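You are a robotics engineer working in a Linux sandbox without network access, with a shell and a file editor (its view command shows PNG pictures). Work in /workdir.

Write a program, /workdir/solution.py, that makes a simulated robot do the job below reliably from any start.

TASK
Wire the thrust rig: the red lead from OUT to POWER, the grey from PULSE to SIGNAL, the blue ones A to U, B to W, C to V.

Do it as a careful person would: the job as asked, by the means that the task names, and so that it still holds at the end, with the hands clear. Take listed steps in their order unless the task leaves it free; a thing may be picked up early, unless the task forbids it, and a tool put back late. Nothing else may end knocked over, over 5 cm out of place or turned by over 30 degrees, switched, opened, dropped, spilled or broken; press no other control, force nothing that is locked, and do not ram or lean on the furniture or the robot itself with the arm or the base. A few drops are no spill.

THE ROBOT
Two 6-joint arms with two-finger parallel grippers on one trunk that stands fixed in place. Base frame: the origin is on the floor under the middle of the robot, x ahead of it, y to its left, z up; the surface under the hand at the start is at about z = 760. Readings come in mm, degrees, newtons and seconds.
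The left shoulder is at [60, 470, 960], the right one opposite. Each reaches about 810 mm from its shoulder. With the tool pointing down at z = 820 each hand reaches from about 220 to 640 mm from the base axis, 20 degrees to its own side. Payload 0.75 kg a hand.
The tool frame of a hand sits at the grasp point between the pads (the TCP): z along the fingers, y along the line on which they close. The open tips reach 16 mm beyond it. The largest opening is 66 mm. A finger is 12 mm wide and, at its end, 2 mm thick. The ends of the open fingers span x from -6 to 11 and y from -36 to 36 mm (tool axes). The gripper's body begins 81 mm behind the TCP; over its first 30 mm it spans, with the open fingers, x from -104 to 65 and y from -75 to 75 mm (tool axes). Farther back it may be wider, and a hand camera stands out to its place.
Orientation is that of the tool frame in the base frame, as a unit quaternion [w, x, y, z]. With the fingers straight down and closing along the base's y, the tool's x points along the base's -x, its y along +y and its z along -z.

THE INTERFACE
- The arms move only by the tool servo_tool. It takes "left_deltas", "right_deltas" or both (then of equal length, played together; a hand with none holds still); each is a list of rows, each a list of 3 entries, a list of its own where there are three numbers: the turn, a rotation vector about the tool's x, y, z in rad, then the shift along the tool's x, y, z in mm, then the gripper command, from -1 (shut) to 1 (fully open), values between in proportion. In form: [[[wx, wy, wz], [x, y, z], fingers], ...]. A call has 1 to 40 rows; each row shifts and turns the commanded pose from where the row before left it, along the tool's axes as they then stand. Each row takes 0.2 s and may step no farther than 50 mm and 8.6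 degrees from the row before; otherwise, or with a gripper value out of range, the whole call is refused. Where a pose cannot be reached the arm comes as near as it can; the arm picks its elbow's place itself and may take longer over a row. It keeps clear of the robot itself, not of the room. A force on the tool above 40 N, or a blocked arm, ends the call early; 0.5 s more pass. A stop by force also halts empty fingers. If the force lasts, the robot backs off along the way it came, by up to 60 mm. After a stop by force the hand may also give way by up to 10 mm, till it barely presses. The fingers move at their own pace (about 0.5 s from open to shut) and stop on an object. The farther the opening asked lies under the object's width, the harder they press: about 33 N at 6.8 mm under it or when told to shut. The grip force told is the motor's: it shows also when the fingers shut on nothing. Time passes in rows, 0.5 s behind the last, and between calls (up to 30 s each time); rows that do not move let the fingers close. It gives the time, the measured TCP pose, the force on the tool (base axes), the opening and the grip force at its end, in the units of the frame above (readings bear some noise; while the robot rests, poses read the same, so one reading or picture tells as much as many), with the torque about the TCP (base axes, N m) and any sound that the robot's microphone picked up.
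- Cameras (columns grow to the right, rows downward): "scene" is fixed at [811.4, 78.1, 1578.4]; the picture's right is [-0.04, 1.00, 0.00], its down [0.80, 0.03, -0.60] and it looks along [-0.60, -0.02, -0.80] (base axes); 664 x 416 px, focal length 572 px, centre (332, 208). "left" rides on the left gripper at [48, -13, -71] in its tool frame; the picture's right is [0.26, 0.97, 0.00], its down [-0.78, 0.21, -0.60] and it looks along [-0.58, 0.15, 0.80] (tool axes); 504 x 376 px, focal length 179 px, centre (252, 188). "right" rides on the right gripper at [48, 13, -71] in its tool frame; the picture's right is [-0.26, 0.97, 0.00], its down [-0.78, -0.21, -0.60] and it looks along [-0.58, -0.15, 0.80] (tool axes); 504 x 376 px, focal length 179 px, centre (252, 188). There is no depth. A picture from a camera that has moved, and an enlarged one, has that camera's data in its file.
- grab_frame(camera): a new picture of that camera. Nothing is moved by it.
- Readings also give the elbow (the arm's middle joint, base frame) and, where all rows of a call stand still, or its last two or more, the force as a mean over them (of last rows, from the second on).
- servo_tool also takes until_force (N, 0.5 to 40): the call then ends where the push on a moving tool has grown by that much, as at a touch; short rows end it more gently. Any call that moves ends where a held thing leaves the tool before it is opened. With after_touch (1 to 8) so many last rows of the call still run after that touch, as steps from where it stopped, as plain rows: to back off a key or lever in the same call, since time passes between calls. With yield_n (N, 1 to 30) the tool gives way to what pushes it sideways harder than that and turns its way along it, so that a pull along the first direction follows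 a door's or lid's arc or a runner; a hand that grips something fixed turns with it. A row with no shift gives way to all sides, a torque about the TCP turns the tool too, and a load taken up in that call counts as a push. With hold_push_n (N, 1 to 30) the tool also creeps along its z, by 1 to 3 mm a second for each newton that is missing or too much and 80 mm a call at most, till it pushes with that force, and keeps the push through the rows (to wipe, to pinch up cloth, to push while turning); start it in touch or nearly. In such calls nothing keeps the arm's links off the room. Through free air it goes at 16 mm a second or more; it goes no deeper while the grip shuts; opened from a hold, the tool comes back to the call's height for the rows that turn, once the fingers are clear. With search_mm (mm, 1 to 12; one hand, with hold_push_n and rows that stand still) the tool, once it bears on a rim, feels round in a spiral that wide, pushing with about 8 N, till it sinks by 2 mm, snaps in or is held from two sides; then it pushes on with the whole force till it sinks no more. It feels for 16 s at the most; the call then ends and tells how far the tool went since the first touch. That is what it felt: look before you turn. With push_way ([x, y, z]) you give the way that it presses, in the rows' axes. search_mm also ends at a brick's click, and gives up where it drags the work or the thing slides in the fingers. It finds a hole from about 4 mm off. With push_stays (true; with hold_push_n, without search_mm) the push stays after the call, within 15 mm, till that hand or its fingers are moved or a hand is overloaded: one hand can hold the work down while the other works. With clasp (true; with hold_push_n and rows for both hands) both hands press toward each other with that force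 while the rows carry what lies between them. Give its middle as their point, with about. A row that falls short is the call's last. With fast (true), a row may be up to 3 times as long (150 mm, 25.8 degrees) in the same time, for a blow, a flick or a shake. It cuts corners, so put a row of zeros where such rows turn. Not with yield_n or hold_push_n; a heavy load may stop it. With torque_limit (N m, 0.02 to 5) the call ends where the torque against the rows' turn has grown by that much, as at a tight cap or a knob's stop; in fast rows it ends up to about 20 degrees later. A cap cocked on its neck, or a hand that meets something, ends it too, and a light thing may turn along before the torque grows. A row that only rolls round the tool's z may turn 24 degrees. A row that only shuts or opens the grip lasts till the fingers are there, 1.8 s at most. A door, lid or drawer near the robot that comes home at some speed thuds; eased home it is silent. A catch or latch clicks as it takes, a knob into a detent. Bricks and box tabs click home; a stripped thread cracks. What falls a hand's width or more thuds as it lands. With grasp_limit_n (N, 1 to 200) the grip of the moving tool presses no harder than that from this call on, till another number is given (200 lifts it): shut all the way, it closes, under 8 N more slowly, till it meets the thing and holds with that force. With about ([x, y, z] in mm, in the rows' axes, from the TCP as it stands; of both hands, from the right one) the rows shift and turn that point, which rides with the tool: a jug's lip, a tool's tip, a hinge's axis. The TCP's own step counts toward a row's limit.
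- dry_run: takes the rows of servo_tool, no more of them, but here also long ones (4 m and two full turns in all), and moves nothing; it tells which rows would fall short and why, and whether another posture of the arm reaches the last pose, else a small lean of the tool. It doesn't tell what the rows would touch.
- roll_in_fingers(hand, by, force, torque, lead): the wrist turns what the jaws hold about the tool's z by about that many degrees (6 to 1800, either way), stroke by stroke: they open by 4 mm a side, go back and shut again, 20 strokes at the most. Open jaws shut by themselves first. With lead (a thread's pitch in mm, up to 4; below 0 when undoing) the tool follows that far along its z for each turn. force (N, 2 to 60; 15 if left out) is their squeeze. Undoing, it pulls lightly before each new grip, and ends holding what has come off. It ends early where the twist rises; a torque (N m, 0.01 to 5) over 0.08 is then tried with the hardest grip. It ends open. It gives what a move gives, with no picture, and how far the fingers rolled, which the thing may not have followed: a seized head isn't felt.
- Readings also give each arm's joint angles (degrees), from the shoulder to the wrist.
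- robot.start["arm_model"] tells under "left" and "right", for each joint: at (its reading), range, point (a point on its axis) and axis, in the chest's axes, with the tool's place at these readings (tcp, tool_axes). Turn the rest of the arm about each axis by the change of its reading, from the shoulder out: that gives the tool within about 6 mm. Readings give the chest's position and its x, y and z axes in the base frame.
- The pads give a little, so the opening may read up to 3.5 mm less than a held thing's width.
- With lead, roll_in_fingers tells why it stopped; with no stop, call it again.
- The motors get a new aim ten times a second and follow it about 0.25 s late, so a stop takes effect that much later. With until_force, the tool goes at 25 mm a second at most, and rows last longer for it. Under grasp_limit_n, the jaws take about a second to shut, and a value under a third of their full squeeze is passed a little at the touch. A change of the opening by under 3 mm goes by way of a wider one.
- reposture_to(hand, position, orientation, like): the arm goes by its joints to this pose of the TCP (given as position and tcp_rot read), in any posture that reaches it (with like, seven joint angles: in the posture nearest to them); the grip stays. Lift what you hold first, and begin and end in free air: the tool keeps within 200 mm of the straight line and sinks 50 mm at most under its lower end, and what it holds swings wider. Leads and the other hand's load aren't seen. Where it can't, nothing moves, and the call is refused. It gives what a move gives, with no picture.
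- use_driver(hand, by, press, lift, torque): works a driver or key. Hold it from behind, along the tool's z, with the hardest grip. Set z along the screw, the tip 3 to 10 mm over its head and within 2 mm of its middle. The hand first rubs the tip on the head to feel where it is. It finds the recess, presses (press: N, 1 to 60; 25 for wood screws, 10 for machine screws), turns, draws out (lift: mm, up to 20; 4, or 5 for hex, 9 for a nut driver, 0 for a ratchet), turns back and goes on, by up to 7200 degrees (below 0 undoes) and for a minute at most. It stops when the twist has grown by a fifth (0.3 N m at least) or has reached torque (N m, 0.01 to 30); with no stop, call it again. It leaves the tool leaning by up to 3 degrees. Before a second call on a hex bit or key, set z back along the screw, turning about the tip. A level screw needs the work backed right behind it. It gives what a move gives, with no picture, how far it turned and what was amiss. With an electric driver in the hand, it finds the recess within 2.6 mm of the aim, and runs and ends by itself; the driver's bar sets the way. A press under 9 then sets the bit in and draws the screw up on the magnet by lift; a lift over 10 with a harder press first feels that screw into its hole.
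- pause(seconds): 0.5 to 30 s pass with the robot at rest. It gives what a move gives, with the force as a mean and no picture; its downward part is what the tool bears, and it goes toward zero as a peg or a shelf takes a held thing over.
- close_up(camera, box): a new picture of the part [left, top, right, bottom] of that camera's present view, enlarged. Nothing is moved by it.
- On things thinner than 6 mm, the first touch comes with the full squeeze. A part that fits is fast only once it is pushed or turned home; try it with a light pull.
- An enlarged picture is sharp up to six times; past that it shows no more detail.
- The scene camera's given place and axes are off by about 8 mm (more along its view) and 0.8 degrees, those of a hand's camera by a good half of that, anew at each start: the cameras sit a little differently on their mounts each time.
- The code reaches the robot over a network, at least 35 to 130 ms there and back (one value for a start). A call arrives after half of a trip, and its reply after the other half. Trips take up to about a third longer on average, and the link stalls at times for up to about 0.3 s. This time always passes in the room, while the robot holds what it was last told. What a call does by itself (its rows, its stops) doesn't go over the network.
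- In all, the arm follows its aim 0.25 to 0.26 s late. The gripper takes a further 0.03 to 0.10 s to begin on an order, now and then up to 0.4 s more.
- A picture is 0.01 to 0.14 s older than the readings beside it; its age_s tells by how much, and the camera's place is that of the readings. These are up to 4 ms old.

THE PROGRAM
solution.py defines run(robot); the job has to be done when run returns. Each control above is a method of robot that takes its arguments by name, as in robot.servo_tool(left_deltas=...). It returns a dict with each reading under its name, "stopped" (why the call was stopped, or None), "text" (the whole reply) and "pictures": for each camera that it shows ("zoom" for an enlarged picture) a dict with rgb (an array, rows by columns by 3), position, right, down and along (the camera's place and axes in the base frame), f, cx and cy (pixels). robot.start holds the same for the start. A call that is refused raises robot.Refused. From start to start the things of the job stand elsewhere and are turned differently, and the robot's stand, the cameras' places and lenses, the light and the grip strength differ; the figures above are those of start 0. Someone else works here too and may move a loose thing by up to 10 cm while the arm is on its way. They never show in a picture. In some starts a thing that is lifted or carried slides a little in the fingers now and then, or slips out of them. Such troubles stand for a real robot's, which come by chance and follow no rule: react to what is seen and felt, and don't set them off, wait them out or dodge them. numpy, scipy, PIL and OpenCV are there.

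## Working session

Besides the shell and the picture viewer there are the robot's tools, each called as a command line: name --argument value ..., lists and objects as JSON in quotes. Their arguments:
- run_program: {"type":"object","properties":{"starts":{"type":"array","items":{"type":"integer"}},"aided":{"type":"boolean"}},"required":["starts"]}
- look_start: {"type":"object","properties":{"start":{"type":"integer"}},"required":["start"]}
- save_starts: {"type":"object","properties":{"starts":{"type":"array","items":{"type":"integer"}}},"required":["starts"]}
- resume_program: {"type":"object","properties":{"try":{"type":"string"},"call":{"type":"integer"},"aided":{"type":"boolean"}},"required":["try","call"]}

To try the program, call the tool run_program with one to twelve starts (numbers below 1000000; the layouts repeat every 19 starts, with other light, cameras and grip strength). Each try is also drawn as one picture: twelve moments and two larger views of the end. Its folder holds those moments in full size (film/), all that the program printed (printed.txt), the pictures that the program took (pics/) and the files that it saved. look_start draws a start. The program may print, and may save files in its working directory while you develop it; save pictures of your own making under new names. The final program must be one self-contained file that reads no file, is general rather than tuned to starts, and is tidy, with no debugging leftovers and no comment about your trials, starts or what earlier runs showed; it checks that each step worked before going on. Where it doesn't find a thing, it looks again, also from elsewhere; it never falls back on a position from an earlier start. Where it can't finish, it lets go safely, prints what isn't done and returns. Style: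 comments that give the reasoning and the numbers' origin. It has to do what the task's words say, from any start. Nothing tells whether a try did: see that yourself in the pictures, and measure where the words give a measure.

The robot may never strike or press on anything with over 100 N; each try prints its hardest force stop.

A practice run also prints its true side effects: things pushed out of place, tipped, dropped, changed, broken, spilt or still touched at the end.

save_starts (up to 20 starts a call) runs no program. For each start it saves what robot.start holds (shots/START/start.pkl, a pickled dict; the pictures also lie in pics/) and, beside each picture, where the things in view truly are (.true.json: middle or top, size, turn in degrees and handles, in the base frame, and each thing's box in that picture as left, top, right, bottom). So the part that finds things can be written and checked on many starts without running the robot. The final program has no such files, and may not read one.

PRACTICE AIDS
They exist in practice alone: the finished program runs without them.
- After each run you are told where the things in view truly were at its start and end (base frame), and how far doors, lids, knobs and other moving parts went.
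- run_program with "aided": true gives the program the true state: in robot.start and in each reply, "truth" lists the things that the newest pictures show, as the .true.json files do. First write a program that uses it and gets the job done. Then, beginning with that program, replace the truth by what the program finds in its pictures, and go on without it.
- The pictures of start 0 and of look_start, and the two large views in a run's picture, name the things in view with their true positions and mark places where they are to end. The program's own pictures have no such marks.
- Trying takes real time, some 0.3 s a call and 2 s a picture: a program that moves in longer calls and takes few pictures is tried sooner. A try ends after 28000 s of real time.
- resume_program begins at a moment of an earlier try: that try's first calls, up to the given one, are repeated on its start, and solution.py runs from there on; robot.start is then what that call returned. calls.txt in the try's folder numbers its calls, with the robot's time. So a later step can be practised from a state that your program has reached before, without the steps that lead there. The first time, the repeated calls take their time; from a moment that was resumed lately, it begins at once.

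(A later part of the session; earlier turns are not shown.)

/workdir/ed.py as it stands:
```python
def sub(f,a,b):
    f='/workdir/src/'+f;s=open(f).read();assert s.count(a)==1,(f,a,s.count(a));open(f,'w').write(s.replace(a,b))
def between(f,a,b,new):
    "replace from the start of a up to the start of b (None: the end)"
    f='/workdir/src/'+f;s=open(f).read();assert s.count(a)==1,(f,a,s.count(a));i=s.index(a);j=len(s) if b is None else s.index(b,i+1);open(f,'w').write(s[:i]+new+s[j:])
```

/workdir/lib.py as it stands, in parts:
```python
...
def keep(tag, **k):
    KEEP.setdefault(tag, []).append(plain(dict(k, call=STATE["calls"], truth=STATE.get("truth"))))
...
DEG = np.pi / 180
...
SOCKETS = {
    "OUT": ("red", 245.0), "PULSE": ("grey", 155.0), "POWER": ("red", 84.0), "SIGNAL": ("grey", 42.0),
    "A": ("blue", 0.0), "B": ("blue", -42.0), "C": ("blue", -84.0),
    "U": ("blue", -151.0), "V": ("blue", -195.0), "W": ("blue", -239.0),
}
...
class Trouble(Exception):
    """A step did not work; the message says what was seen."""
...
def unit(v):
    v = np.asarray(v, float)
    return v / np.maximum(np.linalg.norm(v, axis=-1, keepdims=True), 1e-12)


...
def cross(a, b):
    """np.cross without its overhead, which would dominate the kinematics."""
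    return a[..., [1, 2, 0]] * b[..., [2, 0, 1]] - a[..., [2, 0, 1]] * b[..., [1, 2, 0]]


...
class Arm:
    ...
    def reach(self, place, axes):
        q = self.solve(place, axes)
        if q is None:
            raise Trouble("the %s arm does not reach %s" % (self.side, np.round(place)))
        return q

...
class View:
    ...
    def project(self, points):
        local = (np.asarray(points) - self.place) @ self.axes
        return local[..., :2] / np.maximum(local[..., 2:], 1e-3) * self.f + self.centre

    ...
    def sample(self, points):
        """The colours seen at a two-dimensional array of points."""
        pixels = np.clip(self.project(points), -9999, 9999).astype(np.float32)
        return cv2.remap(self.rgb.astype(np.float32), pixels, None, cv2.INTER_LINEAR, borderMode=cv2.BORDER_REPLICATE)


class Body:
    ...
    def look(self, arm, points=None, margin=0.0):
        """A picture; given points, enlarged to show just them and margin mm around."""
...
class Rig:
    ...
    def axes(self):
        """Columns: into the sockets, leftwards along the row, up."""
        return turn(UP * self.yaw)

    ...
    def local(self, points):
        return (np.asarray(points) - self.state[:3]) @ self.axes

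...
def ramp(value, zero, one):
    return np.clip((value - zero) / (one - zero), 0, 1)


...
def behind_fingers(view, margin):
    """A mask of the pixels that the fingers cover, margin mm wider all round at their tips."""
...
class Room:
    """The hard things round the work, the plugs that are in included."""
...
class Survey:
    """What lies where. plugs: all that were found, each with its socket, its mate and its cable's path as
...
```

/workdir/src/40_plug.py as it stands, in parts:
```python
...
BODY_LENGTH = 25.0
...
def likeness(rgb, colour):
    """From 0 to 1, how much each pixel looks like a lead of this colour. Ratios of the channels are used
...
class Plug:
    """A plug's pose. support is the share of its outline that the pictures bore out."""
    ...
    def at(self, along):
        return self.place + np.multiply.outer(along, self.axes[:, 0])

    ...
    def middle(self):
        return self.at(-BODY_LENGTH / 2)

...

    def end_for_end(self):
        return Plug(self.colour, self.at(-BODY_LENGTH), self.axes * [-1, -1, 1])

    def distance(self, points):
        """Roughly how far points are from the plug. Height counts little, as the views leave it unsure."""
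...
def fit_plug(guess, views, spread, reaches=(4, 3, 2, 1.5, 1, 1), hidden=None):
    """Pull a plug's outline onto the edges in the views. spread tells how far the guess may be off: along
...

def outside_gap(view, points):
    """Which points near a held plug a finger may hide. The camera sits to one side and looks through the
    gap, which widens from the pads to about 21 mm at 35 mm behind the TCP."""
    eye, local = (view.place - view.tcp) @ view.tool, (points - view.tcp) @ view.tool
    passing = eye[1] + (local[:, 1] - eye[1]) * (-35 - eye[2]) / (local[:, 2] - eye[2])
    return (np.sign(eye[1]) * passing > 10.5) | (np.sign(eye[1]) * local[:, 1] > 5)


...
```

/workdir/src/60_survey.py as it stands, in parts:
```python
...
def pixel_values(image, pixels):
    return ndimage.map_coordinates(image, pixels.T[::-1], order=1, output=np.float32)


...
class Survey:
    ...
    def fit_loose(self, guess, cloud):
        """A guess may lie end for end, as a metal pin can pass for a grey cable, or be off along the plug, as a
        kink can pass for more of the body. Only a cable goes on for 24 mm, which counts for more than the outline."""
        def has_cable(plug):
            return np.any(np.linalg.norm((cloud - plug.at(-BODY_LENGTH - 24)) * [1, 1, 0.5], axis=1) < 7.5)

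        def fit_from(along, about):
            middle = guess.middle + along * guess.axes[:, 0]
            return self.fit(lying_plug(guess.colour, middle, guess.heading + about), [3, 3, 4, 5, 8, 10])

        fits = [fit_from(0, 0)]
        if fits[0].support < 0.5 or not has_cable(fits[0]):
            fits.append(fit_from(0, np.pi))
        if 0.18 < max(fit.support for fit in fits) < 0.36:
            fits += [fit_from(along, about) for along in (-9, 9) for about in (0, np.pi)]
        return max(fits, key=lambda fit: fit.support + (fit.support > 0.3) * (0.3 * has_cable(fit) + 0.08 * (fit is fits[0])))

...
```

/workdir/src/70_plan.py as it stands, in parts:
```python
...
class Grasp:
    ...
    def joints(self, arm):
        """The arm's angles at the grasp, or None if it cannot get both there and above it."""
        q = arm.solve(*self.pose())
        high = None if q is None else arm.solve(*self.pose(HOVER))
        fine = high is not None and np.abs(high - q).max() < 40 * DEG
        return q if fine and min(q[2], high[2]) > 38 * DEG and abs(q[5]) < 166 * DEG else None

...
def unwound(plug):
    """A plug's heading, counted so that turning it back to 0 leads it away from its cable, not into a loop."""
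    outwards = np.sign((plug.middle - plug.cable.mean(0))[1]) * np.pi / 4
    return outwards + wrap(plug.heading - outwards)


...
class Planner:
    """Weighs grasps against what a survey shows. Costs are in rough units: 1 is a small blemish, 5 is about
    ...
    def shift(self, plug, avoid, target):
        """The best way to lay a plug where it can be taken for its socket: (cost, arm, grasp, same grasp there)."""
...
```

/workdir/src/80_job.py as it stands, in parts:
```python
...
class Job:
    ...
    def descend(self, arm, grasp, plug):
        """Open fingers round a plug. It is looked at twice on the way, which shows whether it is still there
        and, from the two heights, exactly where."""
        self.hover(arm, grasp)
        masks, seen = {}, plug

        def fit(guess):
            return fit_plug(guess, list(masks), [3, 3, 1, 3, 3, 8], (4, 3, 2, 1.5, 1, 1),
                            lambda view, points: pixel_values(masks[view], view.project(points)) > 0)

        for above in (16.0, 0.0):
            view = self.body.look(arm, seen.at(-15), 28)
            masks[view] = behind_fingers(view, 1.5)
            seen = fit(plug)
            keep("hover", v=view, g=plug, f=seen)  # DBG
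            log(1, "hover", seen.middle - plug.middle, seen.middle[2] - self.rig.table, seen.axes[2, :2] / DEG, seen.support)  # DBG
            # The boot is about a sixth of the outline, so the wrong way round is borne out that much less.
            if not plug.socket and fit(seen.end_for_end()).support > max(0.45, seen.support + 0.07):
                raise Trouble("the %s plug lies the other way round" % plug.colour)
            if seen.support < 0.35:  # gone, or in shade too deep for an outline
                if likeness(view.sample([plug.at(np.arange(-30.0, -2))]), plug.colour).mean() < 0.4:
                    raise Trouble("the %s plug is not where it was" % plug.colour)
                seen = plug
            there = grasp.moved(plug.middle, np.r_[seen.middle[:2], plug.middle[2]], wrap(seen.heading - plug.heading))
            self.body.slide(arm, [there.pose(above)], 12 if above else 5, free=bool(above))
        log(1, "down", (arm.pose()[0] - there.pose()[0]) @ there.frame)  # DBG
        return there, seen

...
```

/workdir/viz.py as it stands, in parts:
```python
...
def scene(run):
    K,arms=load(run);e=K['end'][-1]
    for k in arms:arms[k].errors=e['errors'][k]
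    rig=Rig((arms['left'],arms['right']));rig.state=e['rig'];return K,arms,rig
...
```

```bash
cd /workdir && python3 - <<'E'
from ed import *
sub('40_plug.py','''    def end_for_end(self):
        return Plug(self.colour, self.at(-BODY_LENGTH), self.axes * [-1, -1, 1])

''','')
sub('40_plug.py','''def outside_gap(view, points):''','''def end_for_end(view, plug):
    """Whether a close view shows the boot, some 7 mm wide, where the pin should be, and only a pin at the other end."""
    across = np.arange(-5, 5.1, 0.25)[:, None] * unit(cross(plug.axes[:, 0], plug.middle - view.place))
    front, back = (10 * likeness(view.sample(plug.at(along)[:, None] + across), plug.colour).mean()
                   for along in (np.arange(5.0, 8), -BODY_LENGTH - np.arange(5.0, 8)))
    return back < 4.2 and front > 6.2


def outside_gap(view, points):''')
between('80_job.py','        masks, seen = {}, plug\n','            keep("hover", v=view, g=plug, f=seen)','''        masks, seen = {}, plug
        for above in (16.0, 0.0):
            view = self.body.look(arm, seen.at(-15), 28)
            masks[view] = behind_fingers(view, 1.5)
            seen = fit_plug(plug, list(masks), [3, 3, 1, 3, 3, 8], (4, 3, 2, 1.5, 1, 1),
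                            lambda view, points: pixel_values(masks[view], view.project(points)) > 0)
''')
between('80_job.py','            # The boot is about a sixth','                raise Trouble("the %s plug lies the other','''            if above and not plug.socket and end_for_end(view, seen):  # from lower down the body hides its far end
''')
sub('60_survey.py','''        return max(fits, key=lambda fit: fit.support + (fit.support > 0.3) * (0.3 * has_cable(fit) + 0.08 * (fit is fits[0])))''','''        fair = [fit for fit in fits if fit.support > 0.3] or fits
        return max(fair, key=lambda fit: fit.support + 0.3 * has_cable(fit) + 0.08 * (fit is fits[0]))''')
E
python3 build.py dbg; cat > fl.py <<'E'
import sys
from viz import *
n=0
for run in sorted(sum([glob.glob('runs/'+g) for g in sys.argv[1:]],[])):
    try: K,arms,rig=scene(run)
    except Exception as e: continue
    H=[h for h in K.get('hover',[]) if 'g' in h]
    for k,h in enumerate(H):
        if k and H[k-1]['call']==h['call']-2:continue
        n+=1
        if end_for_end(h['v'],h['f']):print(run,h['call'],h['f'].colour,h['f'].support,h['f'].middle[2]-rig.table)
    del K
print(n)
E
python3 fl.py '031*' '030*'; python3 fl.py '023*' '024*'; python3 fl.py '025*' '021*'; grep -h "^0" runs/031_start203/log.txt | cut -c1-170 | sed -n 8,42p
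```

```text
runs/031_start192 415 grey 0.5085823943418891 4.527340785162778
265
269
271
0 [88 116s] cable width 1.30
0 [119 152s] SURVEY m409 rss337 r(-8,347,6.5|123 s0.69 L314/50) r(24,368,6.8|124 s0.68 L314/50) g(-155,226,6.5|112 s0.82 L312/42) g(-118,241,6.5|111 s0.74 L312/42) b(-42,
0 [119 152s] DUE OUT(-8,347) PULSE(-155,226) A(-42,79) B(-97,-138) 0.04
0 [119 152s] TOW B [-168.65 -291.4 ] cost 0.00 right pitch 0
0 [125 169s] cable width 1.30
0 [155 192s] SURVEY m143 rss339 r(-8,347,6.5|123 s0.72 L312/49) r(24,368,6.9|125 s0.68 L312/49) g(-155,226,6.5|112 s0.84 L312/35) g(-118,241,6.5|111 s0.75 L312/35) b(-42,
0 [155 192s] DUE OUT(-8,347) PULSE(-155,226) A(-42,79) 1.94
0 [155 192s] TOW A [-25.37 -85.49] cost 0.84 right pitch -14
0 [161 215s] cable width 1.90
0 [191 241s] SURVEY m140 rss340 r(24,368,7.0|125 s0.68 L311/46) r(-8,346,6.5|123 s0.67 L311/46) g(-155,226,6.5|112 s0.86 L312/28) g(-118,242,6.5|112 s0.79 L312/28) b(-123
0 [191 241s] DUE OUT(24,368) PULSE(-155,226) 0.39
0 [191 241s] LAY PULSE [-97.25  75.15] cost 0.00 left pitch 0
0 [197 261s] cable width 1.30
0 [228 296s] SURVEY m143 rss342 r(-8,347,6.5|123 s0.65 L312/50) r(24,368,6.9|125 s0.64 L312/50) g(-165,340,6.5|-80 s0.74 L313/24) g(-93,338,6.5|-82 s0.71 L313/24) b(-75,-
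0 [228 296s] DUE OUT(-8,347) 0.05
0 [228 296s] TOW OUT [-57.75 245.94] cost 0.00 left pitch 0
0 [234 314s] cable width 1.90
0 [264 338s] SURVEY m139 rss344 r(-132,145,6.5|147 s0.67 L308/41) r(-68,177,6.5|121 s0.58 L308/41) g(-165,339,6.5|-80 s0.72 L313/24) g(-93,337,6.5|-82 s0.66 L313/24) b(-5
0 [264 338s] HARD OUT [-132.56  145.76  -28.5 ] inf 1.58 2.86 [-132.14  145.49  -30.5 ] [-110.   169.5  -29.5] [-106.63  128.45  -35.5 ] [-92.58 188.71 -31.  ]
0 [271 363s] width 11.80
0 [302 389s] SURVEY m141 rss347 r(-110,168,6.5|90 s0.77 L311/44) r(-73,174,6.5|94 s0.74 L311/44) g(-165,339,6.5|-80 s0.75 L311/24) g(-93,338,6.5|-82 s0.71 L311/24) b(-184
0 [302 389s] PLUG POWER [-110.37  168.89] cost 0.00 left pitch 20 open 26 pad [-13.  -2.] lean 0 roll -7
0 [309 410s] width 11.80
0 [323 432s] SEATED POWER 0
0 [351 450s] SURVEY m139 rss349 rPOWER(-13,83,36.4|0 s0.47 L309/42) r(-29,179,6.5|118 s0.64 L309/42) g(-165,339,6.5|-80 s0.76 L312/29) g(-93,338,6.5|-82 s0.66 L312/29) b(
0 [351 450s] HARD OUT [-29.54 179.19 -28.5 ] inf 3.41 5.05 [-29.44 178.68 -27.82] [-70.15 229.5  -26.82] [-46.37 123.16 -33.59] [-99.26 266.75 -31.  ]
0 [358 474s] width 11.80
0 [389 500s] SURVEY m140 rss350 rPOWER(-14,83,36.8|0 s0.58 L308/54) r(-67,224,6.5|130 s0.62 L308/54) g(-165,339,6.5|-80 s0.78 L312/26) g(-93,338,6.5|-82 s0.74 L312/26) b(
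0 [389 500s] HARD OUT [-67.33 224.84 -28.5 ] inf 1.20 3.08 [-67.01 224.46 -30.5 ] [-90.  249.5 -29.5] [-47.84 185.82 -35.5 ] [-113.66  276.25  -31.  ]
0 [396 523s] width 11.80
0 [427 549s] SURVEY m143 rss353 rPOWER(-14,83,36.4|0 s0.59 L308/45) r(-88,243,6.5|133 s0.67 L308/45) g(-165,340,6.5|-80 s0.75 L312/22) g(-93,338,6.5|-82 s0.73 L312/22) b(
0 [427 549s] HARD OUT [-88.45 243.26 -28.5 ] inf 1.71 2.86 [-88.1 242.9 -30.5] [-120.   239.5  -29.5] [-65.65 205.35 -35.5 ] [-155.64  236.31  -31.  ]
0 [434 572s] width 11.80
0 [465 598s] SURVEY m142 rss355 rPOWER(-14,83,36.3|0 s0.60 L308/43) r(-108,229,6.5|140 s0.64 L308/43) g(-165,339,6.5|-80 s0.76 L313/30) g(-93,338,6.5|-82 s0.74 L313/30) b
0 [465 598s] HARD OUT [-108.81  229.69  -28.5 ] inf 1.66 2.54 [-108.42  229.37  -30.5 ] [-80.  239.5 -29.5] [-85.44 209.03 -35.5 ] [-60.   264.74 -31.  ]
```

```bash
cd /workdir && cat src/70_plan.py
```

```text
# ---------------------------------------------------------------------------------------------------
# Choosing grasps
# ---------------------------------------------------------------------------------------------------

HOVER = 52.0  # over a grasp: clears the plugs that are in (42 mm), yet what slips falls only a little
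NOSE_UP = 2.5 * DEG  # the wrist lifts a plug's tail by about that as it pushes, so the tail starts low


class Grasp:
    """A way to hold a plug or a cable. frame: x along the thing, z the side that the hand comes from."""

    def __init__(self, pad, frame, pitch, opening, cost):
        self.pad, self.frame, self.pitch, self.opening, self.cost = pad, frame, pitch, opening, cost

    def pose(self, above=0.0):
        tool = self.frame @ hand_axes(0, self.pitch)
        return self.pad + above * self.frame[:, 2] - tool @ PAD, tool

    def joints(self, arm):
        """The arm's angles at the grasp, or None if it cannot get both there and above it."""
        q = arm.solve(*self.pose())
        high = None if q is None else arm.solve(*self.pose(HOVER))
        fine = high is not None and np.abs(high - q).max() < 40 * DEG
        return q if fine and min(q[2], high[2]) > 38 * DEG and abs(q[5]) < 166 * DEG else None

    def moved(self, origin, to, yaw):
        """The same hold on the thing, once its point origin has gone elsewhere and it has turned."""
        spin = turn(UP * yaw)
        return Grasp(to + spin @ (self.pad - origin), spin @ self.frame, self.pitch, self.opening, self.cost)


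def along_frame(direction, roll):
    heading, climb = np.arctan2(direction[1], direction[0]), np.arcsin(unit(direction)[2])
    return turn(UP * heading) @ turn([0, -climb, 0]) @ turn([roll, 0, 0])


def roll_about(plug, direction):
    """The least roll of such a frame that squares it to the plug's four sides."""
    face = along_frame(direction, 0).T @ plug.axes[:, 2]
    return wrap(4 * np.arctan2(-face[1], face[2])) / 4


def turning(plug):
    """Positive if this plug belongs in the left one of its lead's sockets, so that the cable ends up in a
    plain U; the other way round it would have to cross itself."""
    mate = plug.mate
    if np.linalg.norm(plug.cable[-1] - mate.tail) > 1:
        return cross(mate.middle - plug.middle, plug.axes[:, 0] + mate.axes[:, 0])[2]
    steps = np.diff(np.vstack([plug.middle, plug.cable, mate.middle]), axis=0)
    return wrap(np.diff(np.arctan2(steps[:, 1], steps[:, 0]))).sum() + plug.heading - mate.heading


def unwound(plug):
    """A plug's heading, counted so that turning it back to 0 leads it away from its cable, not into a loop."""
    outwards = np.sign((plug.middle - plug.cable.mean(0))[1]) * np.pi / 4
    return outwards + wrap(plug.heading - outwards)


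def turns_by(arm, q_from, q_to, yaw):
    """Whether the hand turns by about that much between two postures, and not the other way round."""
    return abs(arm.sign * (q_to - q_from) @ [-1, 0, 0, 0, 0, 1] - yaw) < np.pi


class Planner:
    """Weighs grasps against what a survey shows. Costs are in rough units: 1 is a small blemish, 5 is about
    as bad as having to move the thing first."""

    def __init__(self, room, survey, tried):
        self.room, self.rig, self.survey, self.tried = room, room.rig, survey, tried
        self.known = {}

    def clutter(self, but=None):
        """Points of all cables, and of all plugs but one."""
        shell = np.array(list(itertools.product(np.linspace(-23, -2, 5), (-4.5, 4.5), (-4.5, 4.5))))
        points = np.vstack([self.survey.points] + [
            np.vstack([shell @ plug.axes.T + plug.place, np.linspace(plug.tail, plug.tip, 13)])
            for plug in self.survey.plugs if plug is not but])
        points[points[:, 2] < self.rig.table + 4.5, 2] = self.rig.table + CABLE_RADIUS
        return points

    def weigh(self, grasps, clutter, floor):
        """Drop the grasps that would hit something hard, and add to the others what they would touch."""
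        kept = []
        for grasp in grasps:
            tcp, tool = grasp.pose()
            if (hand_points(grasp.opening) @ tool[2]).min() + tcp[2] < self.rig.table + floor:
                continue
            clearance = self.room.clearance(tcp, tool, grasp.opening)
            if clearance < 2:
                continue
            local = (clutter - tcp) @ tool
            x, y, z = local.T
            front, back, thick = finger_section(z)
            # How deep a point lies in the fingers' outline, seen along the line on which they close.
            depth = ramp(np.minimum(np.minimum(x - front, back - x), PAD[2] - z - 0.5), -3.5, 0)
            beside = np.abs(y) - grasp.opening / 2
            pinched = depth * ramp(beside, 3, 1) * (z > -60)
            pressed = depth * ramp(beside - thick, 3.5, 1) * (z > -72)
            brushed = box_distance(local, HAND_BLOCKS) < 4
            grasp.cost += (1.5 * ramp(clearance, 8, 2) + 0.8 * pinched.sum() + 0.6 * pressed.sum() + 0.1 * brushed.sum()
                           + sum(2.5 * (np.linalg.norm(grasp.pad - pad) < 4) + (np.linalg.norm(grasp.pad - pad) < 15)
                                 for pad in self.tried))
            kept.append(grasp)
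        return sorted(kept, key=lambda grasp: grasp.cost)

    def on_plug(self, plug, backwards=False):
        """Grasps across a plug's body. The fingers lean towards the pin, which keeps them off the box when
        the plug goes in; shallow grasps pass over cables that lie beside it."""
        if (plug, backwards) not in self.known:
            direction = plug.axes[:, 0] * (-1 if backwards else 1)
            lies = roll_about(plug, direction)
            grasps = []
            for pitch, roll, behind, opening, depth in itertools.product(
                    (20, 14, 29), (0, 12, -12, 24, -24), (13, 18, 9), (26, 20), (2.0, -0.7, -2.5)):
                frame = along_frame(direction, lies + roll * DEG)
                cost = (0.012 * (pitch - 20) ** 2 + 0.003 * roll ** 2 + 0.15 * abs(behind - 13) + 0.08 * (26 - opening)
                        + 0.11 * (2 - depth) ** 2 + 0.5 * backwards)
                grasps.append(Grasp(plug.at(-behind) - depth * frame[:, 2], frame, pitch * DEG, opening, cost))
            self.known[plug, backwards] = self.weigh(grasps, self.clutter(plug), 1.0)
        return self.known[plug, backwards]

    def on_cable(self, plug, along):
        """Grasps on a plug's cable, this far from its boot, with the fingertips down on the table."""
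        near, place, far = resample(plug.cable, along + np.array([-8, 0, 8]))
        clutter = self.clutter()
        own = cKDTree(resample(plug.cable, along + np.arange(-24, 25, 2)) * [1, 1, 0.3])
        pad = np.r_[place[:2], max(place[2] - 8, self.rig.table - 0.5)]
        grasps = [Grasp(pad, along_frame(way * (near - far) * [1, 1, 0], roll * DEG), pitch * DEG, opening,
                        0.15 * abs(roll) + 0.06 * abs(pitch) + 0.1 * (18 - opening))
                  for way in (1, -1) for roll in (0, 10, -10) for pitch in (0, 14, -14, 26) for opening in (18, 12)]
        for grasp in grasps:  # a leaning hand meets the table with a corner
            tcp, tool = grasp.pose()
            grasp.pad = pad + UP * max(0, self.rig.table - 0.5 - tcp[2] - (hand_points(grasp.opening) @ tool[2]).min())
        # A cable right under or over this one would be pinched with it, and the grip's width would not tell.
        others = np.vstack([other.cable for other in self.survey.plugs if other not in ends(plug)] + [UP])
        stacked = others[own.query(others * [1, 1, 0.3])[0] < 3]
        return self.weigh(grasps, np.vstack([clutter[own.query(clutter * [1, 1, 0.3])[0] > 2], stacked]), -1.0)

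    def seats(self, arm, name, pitch):
        """The ways in which an arm gets a plug into a socket: (cost, roll, angles). The pins are round, so the hand
        may roll about them towards its own shoulder. That keeps the elbow bent: in an arm that is nearly
        straight, the joints' friction reads as a force along the pin and sets off the robot's stop."""
        for roll in -arm.sign * np.arange(-14, 36, 7) * DEG:
            frame = along_frame(self.rig.axes[:, 0], roll)
            poses = [Grasp(self.rig.world([x, SOCKETS[name][1], z]), frame, pitch + NOSE_UP, 20, 0).pose()
                     for x, z in ((-10, 0), (-45, 0), (-80, 25))]
            q, *before = (arm.solve(*pose) for pose in poses)
            if any(angles is None or angles[4] < 16 * DEG for angles in (q, *before)):
                continue  # out of reach, or so much roll that the wrist would straighten on the way in
            if q[2] > 50 * DEG and self.room.clearance(*poses[0], 20) > 0:
                yield 2 * abs(roll) + 4 * ramp(q[2] / DEG, 77, 57), roll, q

    def seat(self, arm, name, pitch):
        if (arm, name, pitch) not in self.known:
            ways = self.seats(arm, name, pitch)
            self.known[arm, name, pitch] = min(ways, key=lambda way: way[0], default=(np.inf, None, None))
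        return self.known[arm, name, pitch]

    def direct(self, plug, name):
        """The best way to take a plug and put it in without a change of grip: (cost, arm, grasp, roll)."""
        best = np.inf, None, None, None
        unavoidable = min(5, *(self.seat(arm, name, 20 * DEG)[0] for arm in self.rig.arms))
        for arm in self.rig.arms:
            for grasp in self.on_plug(plug)[:80]:
                seat_cost, roll, q_seat = self.seat(arm, name, grasp.pitch)
                cost = grasp.cost + seat_cost - unavoidable
                q = grasp.joints(arm) if cost < best[0] else None
                if q is not None and turns_by(arm, q, q_seat, -unwound(plug)):
                    best = cost, arm, grasp, roll
        return best

    def in_the_way(self, middles, name):
        """From 0 to 1, how badly plugs lying here would be covered by a socket's plug and its cable."""
        local = self.rig.local(middles)
        return ramp(np.abs(local[..., 1] - SOCKETS[name][1]), 42, 30) * ramp(local[..., 0], -115, -85)

    def spots(self, plug, avoid, target):
        """Where a plug might be laid, best first: (cost, middle, heading). Free table, not in front of the
        sockets to avoid, near the socket that it is meant for, and within its cable's reach."""
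        rig, clutter = self.rig, self.clutter(plug)
        own = cKDTree(plug.cable[path_lengths(plug.cable) < 110]).query(clutter)[0] < 7
        tree = cKDTree(np.vstack([clutter[~own, :2], [[0, 0]]]))
        x, y, heading = (grid.ravel() for grid in np.meshgrid(
            np.arange(-160, -60, 10), np.arange(-340, 400, 10), np.arange(-90, 91, 30) * DEG))
        middles = rig.world(np.column_stack([x, y, np.full(len(x), BODY_HALF - SOCKET_HEIGHT)]))
        ways = np.column_stack([np.cos(heading), np.sin(heading)])
        gaps = np.min([tree.query(middles[:, :2] + along * ways)[0] for along in (-18, -6, 6, 18)], 0)
        moves = np.linalg.norm(middles - plug.middle, axis=1)
        costs = (4 * ramp(gaps, 24, 6) + moves / 70 + 5 * ramp(moves, 30, 15) + 0.5 * np.abs(heading)
                 + 0.6 * np.abs(heading - unwound(plug)) + 3 * ramp(middles[:, 0], 300, 270)
                 + ramp(x, -135, -160) + np.abs(y - SOCKETS[target][1]) / 90)
        for name in avoid:
            costs += 6 * self.in_the_way(middles, name) + 2 * ramp(np.abs(y - SOCKETS[name][1]), 30, 15)
        if plug.mate is not None:
            costs += 20 * ramp(np.linalg.norm(middles - plug.mate.tail, axis=1), 190, 260)
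        return [(costs[k], middles[k], heading[k]) for k in np.argsort(costs)[:60]]

    def shift(self, plug, avoid, target):
        """The best way to lay a plug where it can be taken for its socket: (cost, arm, grasp, same grasp there)."""
        best = np.inf, None, None, None
        takes = []
        for arm, backwards in itertools.product(self.rig.arms, (False, True)):
            found = ((arm, grasp, grasp.joints(arm)) for grasp in self.on_plug(plug, backwards)[:50])
            takes += itertools.islice((take for take in found if take[2] is not None), 2)
        for spot_cost, middle, heading in self.spots(plug, avoid, target) if takes else ():
            later = Grasp(middle, turn(UP * heading), 22 * DEG, 26, 0)
            if not any(self.seat(arm, target, later.pitch)[0] < np.inf and later.joints(arm) is not None
                       for arm in self.rig.arms):
                spot_cost += 4
            for arm, grasp, q in takes:
                cost = grasp.cost + 0.4 * spot_cost
                if cost < best[0]:
                    there = grasp.moved(plug.middle, middle + UP, heading - plug.heading)
                    there.frame = along_frame(there.frame[:, 0] * [1, 1, 0], 0)
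                    q_there = there.joints(arm)
                    if (q_there is not None and turns_by(arm, q, q_there, heading - unwound(plug))
                            and self.room.clearance(*there.pose(), there.opening) > 6):
                        best = cost, arm, grasp, there
        return best

    def drag(self, plug, avoid, target):
        """The best way to pull a plug that cannot be grasped into the open by its cable; as shift."""
        best = np.inf, None, None, None
        spots = self.spots(plug, avoid, target)[:30]
        # A wired loop that the hand slid through would be pulled out of its socket.
        wired = [other.cable for other in self.survey.plugs if other.socket and other is not plug.mate]
        loops = cKDTree(np.vstack(wired + [UP]))
        seen = path_lengths(plug.cable)[-1]
        length = seen if plug.traced else CABLE_LENGTH
        for along in np.arange(10, min(seen - 8, 160), 15):
            for arm, grasp in itertools.product(self.rig.arms, self.on_cable(plug, along)[:4]):
                grip_cost = grasp.cost + 1.5 + along / 50
                q = grasp.joints(arm) if grip_cost < best[0] else None
                for spot_cost, middle, _ in spots if q is not None else ():
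                    # The plug trails the hand, so the hand has to go past the spot by the cable between.
                    end = middle + unit(middle - plug.middle) * 0.8 * np.linalg.norm(grasp.pad - plug.middle)
                    local = np.clip(self.rig.local(end), [TABLE_FRONT + 20, -380, -99], [-60, 450, 99])
                    end, wanted = self.rig.world(np.r_[local[:2], 4 - SOCKET_HEIGHT]), end
                    snagged = ramp(loops.query(np.linspace(grasp.pad, end, 20)[3:] + 25 * UP)[0].min(), 22, 14)
                    cost = grip_cost + 0.4 * spot_cost + np.linalg.norm(end - wanted) / 30 + 8 * snagged
                    taut = (plug.mate is not None and plug.mate.socket
                            and np.linalg.norm(end - plug.mate.tail) > 0.8 * (length - along))
                    there = grasp.moved(grasp.pad, end, 0.0)
                    if cost < best[0] and not taut and self.clear_between(arm, grasp, there):
                        best = cost, arm, grasp, there
        return best

    def clear_between(self, arm, grasp, there):
        """Whether the shut hand can slide straight from one place to the other."""
        q, q_there = grasp.joints(arm), there.joints(arm)
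        start, tool = grasp.pose()
        return q_there is not None and turns_by(arm, q, q_there, 0) and all(
            self.room.clearance(tcp, tool, 4) > 4 for tcp in np.linspace(start, there.pose()[0], 9)[1:])
```

```bash
cd /workdir && grep -h "^0" runs/031_start203/log.txt | cut -c1-150 | sed -n 43,49p; python3 sv.py y=420,-20 031_start203 228 264 302 351 389 427 465 503; grep -c HARD runs/02[3-5]*/log.txt runs/03*/log.txt | grep -v ":0" | sed 's/runs.//;s/.log.txt//' | tr '\n' ' '
```

```text
0 [472 620s] width 11.80
0 [503 646s] SURVEY m141 rss357 rPOWER(-14,83,36.2|0 s0.58 L309/50) r(-78,235,6.5|122 s0.66 L309/50) g(-165,339,6.5|-80 s0.72 L313/26) g(-93,338,6.5|-
0 [503 646s] HARD OUT [-78.91 235.62 -28.5 ] 4.04 2.15 2.43 [-78.64 235.19 -30.5 ] [-110.   239.5  -29.5] [-63.06 208.95 -35.5 ] [-135.19  243.55  -31
0 [503 646s] PLUG OUT [-78.91 235.62] cost 4.04 left pitch 14 open 26 pad [-13.    0.7] lean 12 roll 0
0 [510 670s] width 12.20
0 [525 699s] SEATED OUT 0
0 [553 716s] SURVEY m139 rss359 rOUT(-13,245,35.2|0 s0.61 L309/71) rPOWER(-13,83,36.1|0 s0.57 L309/71) g(-165,340,6.5|-80 s0.80 L313/23) g(-93,338,6.5
023_start63:1 023_start65:3 023_start67:1 023_start70:1 023_start71:3 023_start72:1 024_start74:2 024_start81:1 025_start86:1 025_start89:2 025_start90:3 025_start91:1 025_start92:1 025_start93:1 030_start126:3 030_start127:1 030_start128:3 031_start192:3 031_start196:3 031_start200:1 031_start202:1 031_start203:6 
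```

View /workdir/v/m.png

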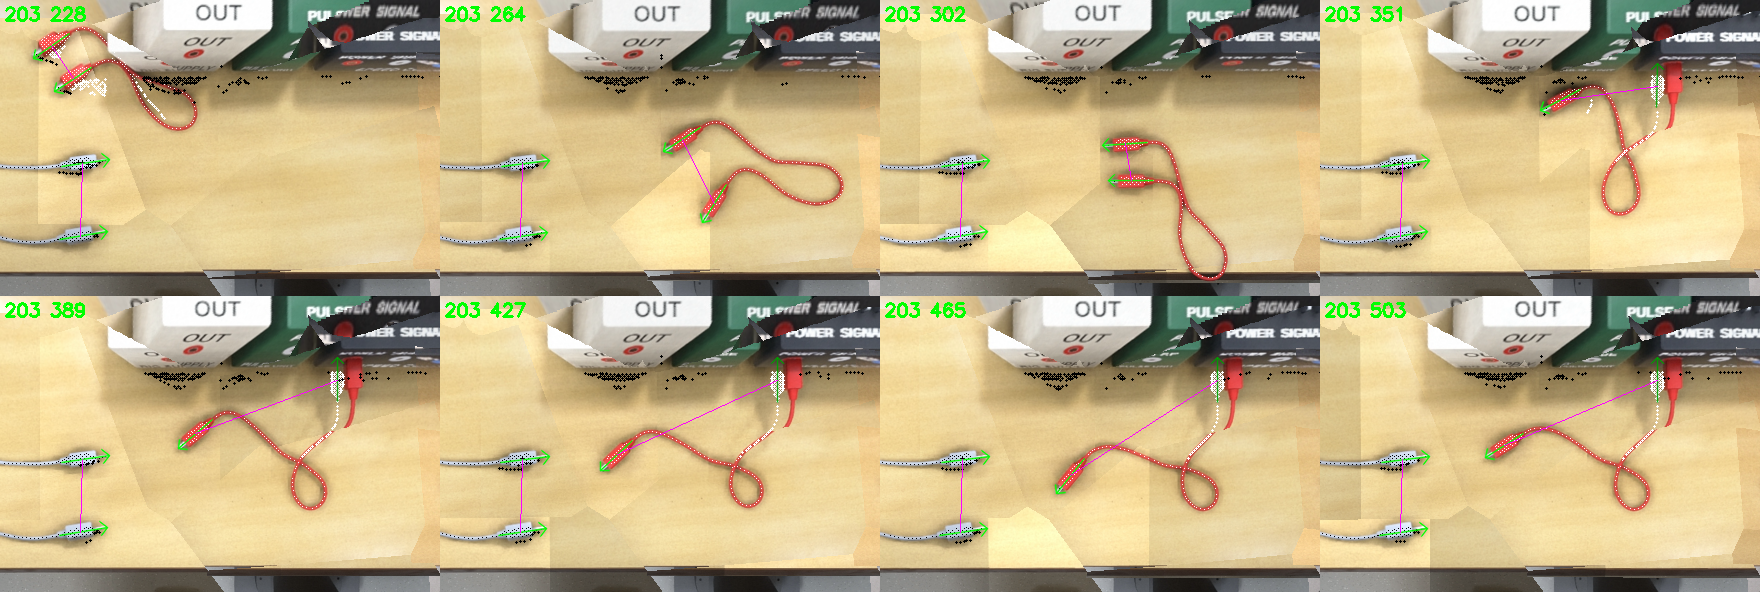

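```bash
cd /workdir && python3 - <<'E'
from ed import *
sub('70_plan.py','''        sockets to avoid, near the socket that it is meant for, and within its cable's reach."""''','''        sockets to avoid, near the socket that it is meant for, and within its cable's reach. A bent cable
        swings its plug back, so from the second try on the plug is turned all the way."""''')
sub('70_plan.py','''        costs = (4 * ramp(gaps, 24, 6) + moves / 70 + 5 * ramp(moves, 30, 15) + 0.5 * np.abs(heading)
                 + 0.6 * np.abs(heading - unwound(plug)) + 3 * ramp(middles[:, 0], 300, 270)
                 + ramp(x, -135, -160) + np.abs(y - SOCKETS[target][1]) / 90)''','''        costs = (4 * ramp(gaps, 24, 6) + moves / 70 + 5 * ramp(moves, 30, 15)
                 + (1.0 if self.tried else 0.5) * np.abs(heading) + 0.6 * np.abs(heading - unwound(plug))
                 + 3 * ramp(middles[:, 0], 300, 270) + ramp(x, -135, -160) + np.abs(y - SOCKETS[target][1]) / 90)''')
E
python3 build.py final; python3 chk.py; python3 build.py dbg; cat > sh.py <<'E'
import sys
from viz import *
K,arms,rig=scene('runs/031_start203')
for h in K['survey']:
    if h['call'] not in (389,427,465):continue
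    S=Survey(rig,h['views'],set(h['filled']));room=Room(rig);room.filled=set(h['filled'])
    p=[p for p in S.plugs if p.colour=='red' and not p.socket][0]
    for tried in ([],[np.zeros(3)]):
        c,arm,g,t=Planner(room,S,tried).shift(p,room.filled,'OUT')
        print(h['call'],len(tried),round(c,2),arm.side,rig.local(t.pad).round(),np.round(np.arctan2(g.frame[1,0],g.frame[0,0])/DEG),np.round(np.arctan2(t.frame[1,0],t.frame[0,0])/DEG),np.round(t.joints(arm)/DEG))
E
python3 sh.py; cp -r src bak/src_032
```

```text
unused []
lines 2279 longest 120
389 0 1.2 left [-90. 250. -30.] -50.0 -90.0 [ 39.  22. 123.  34.  25. -80.]
389 1 1.27 left [-100.  240.  -30.] -50.0 180.0 [  42.   35.   99.   12.   62. -144.]
427 0 1.71 left [-120.  240.  -30.] -47.0 -90.0 [ 46.  21. 123.  19.  26. -60.]
427 1 1.77 left [-120.  240.  -30.] -47.0 180.0 [  46.   30.  107.   10.   53. -140.]
465 0 1.66 left [-80. 240. -30.] -39.0 -90.0 [ 42.  25. 117.  18.  30. -63.]
465 1 1.72 left [-80. 240. -30.] -39.0 -180.0 [  43.   34.   99.    8.   57. -142.]
```

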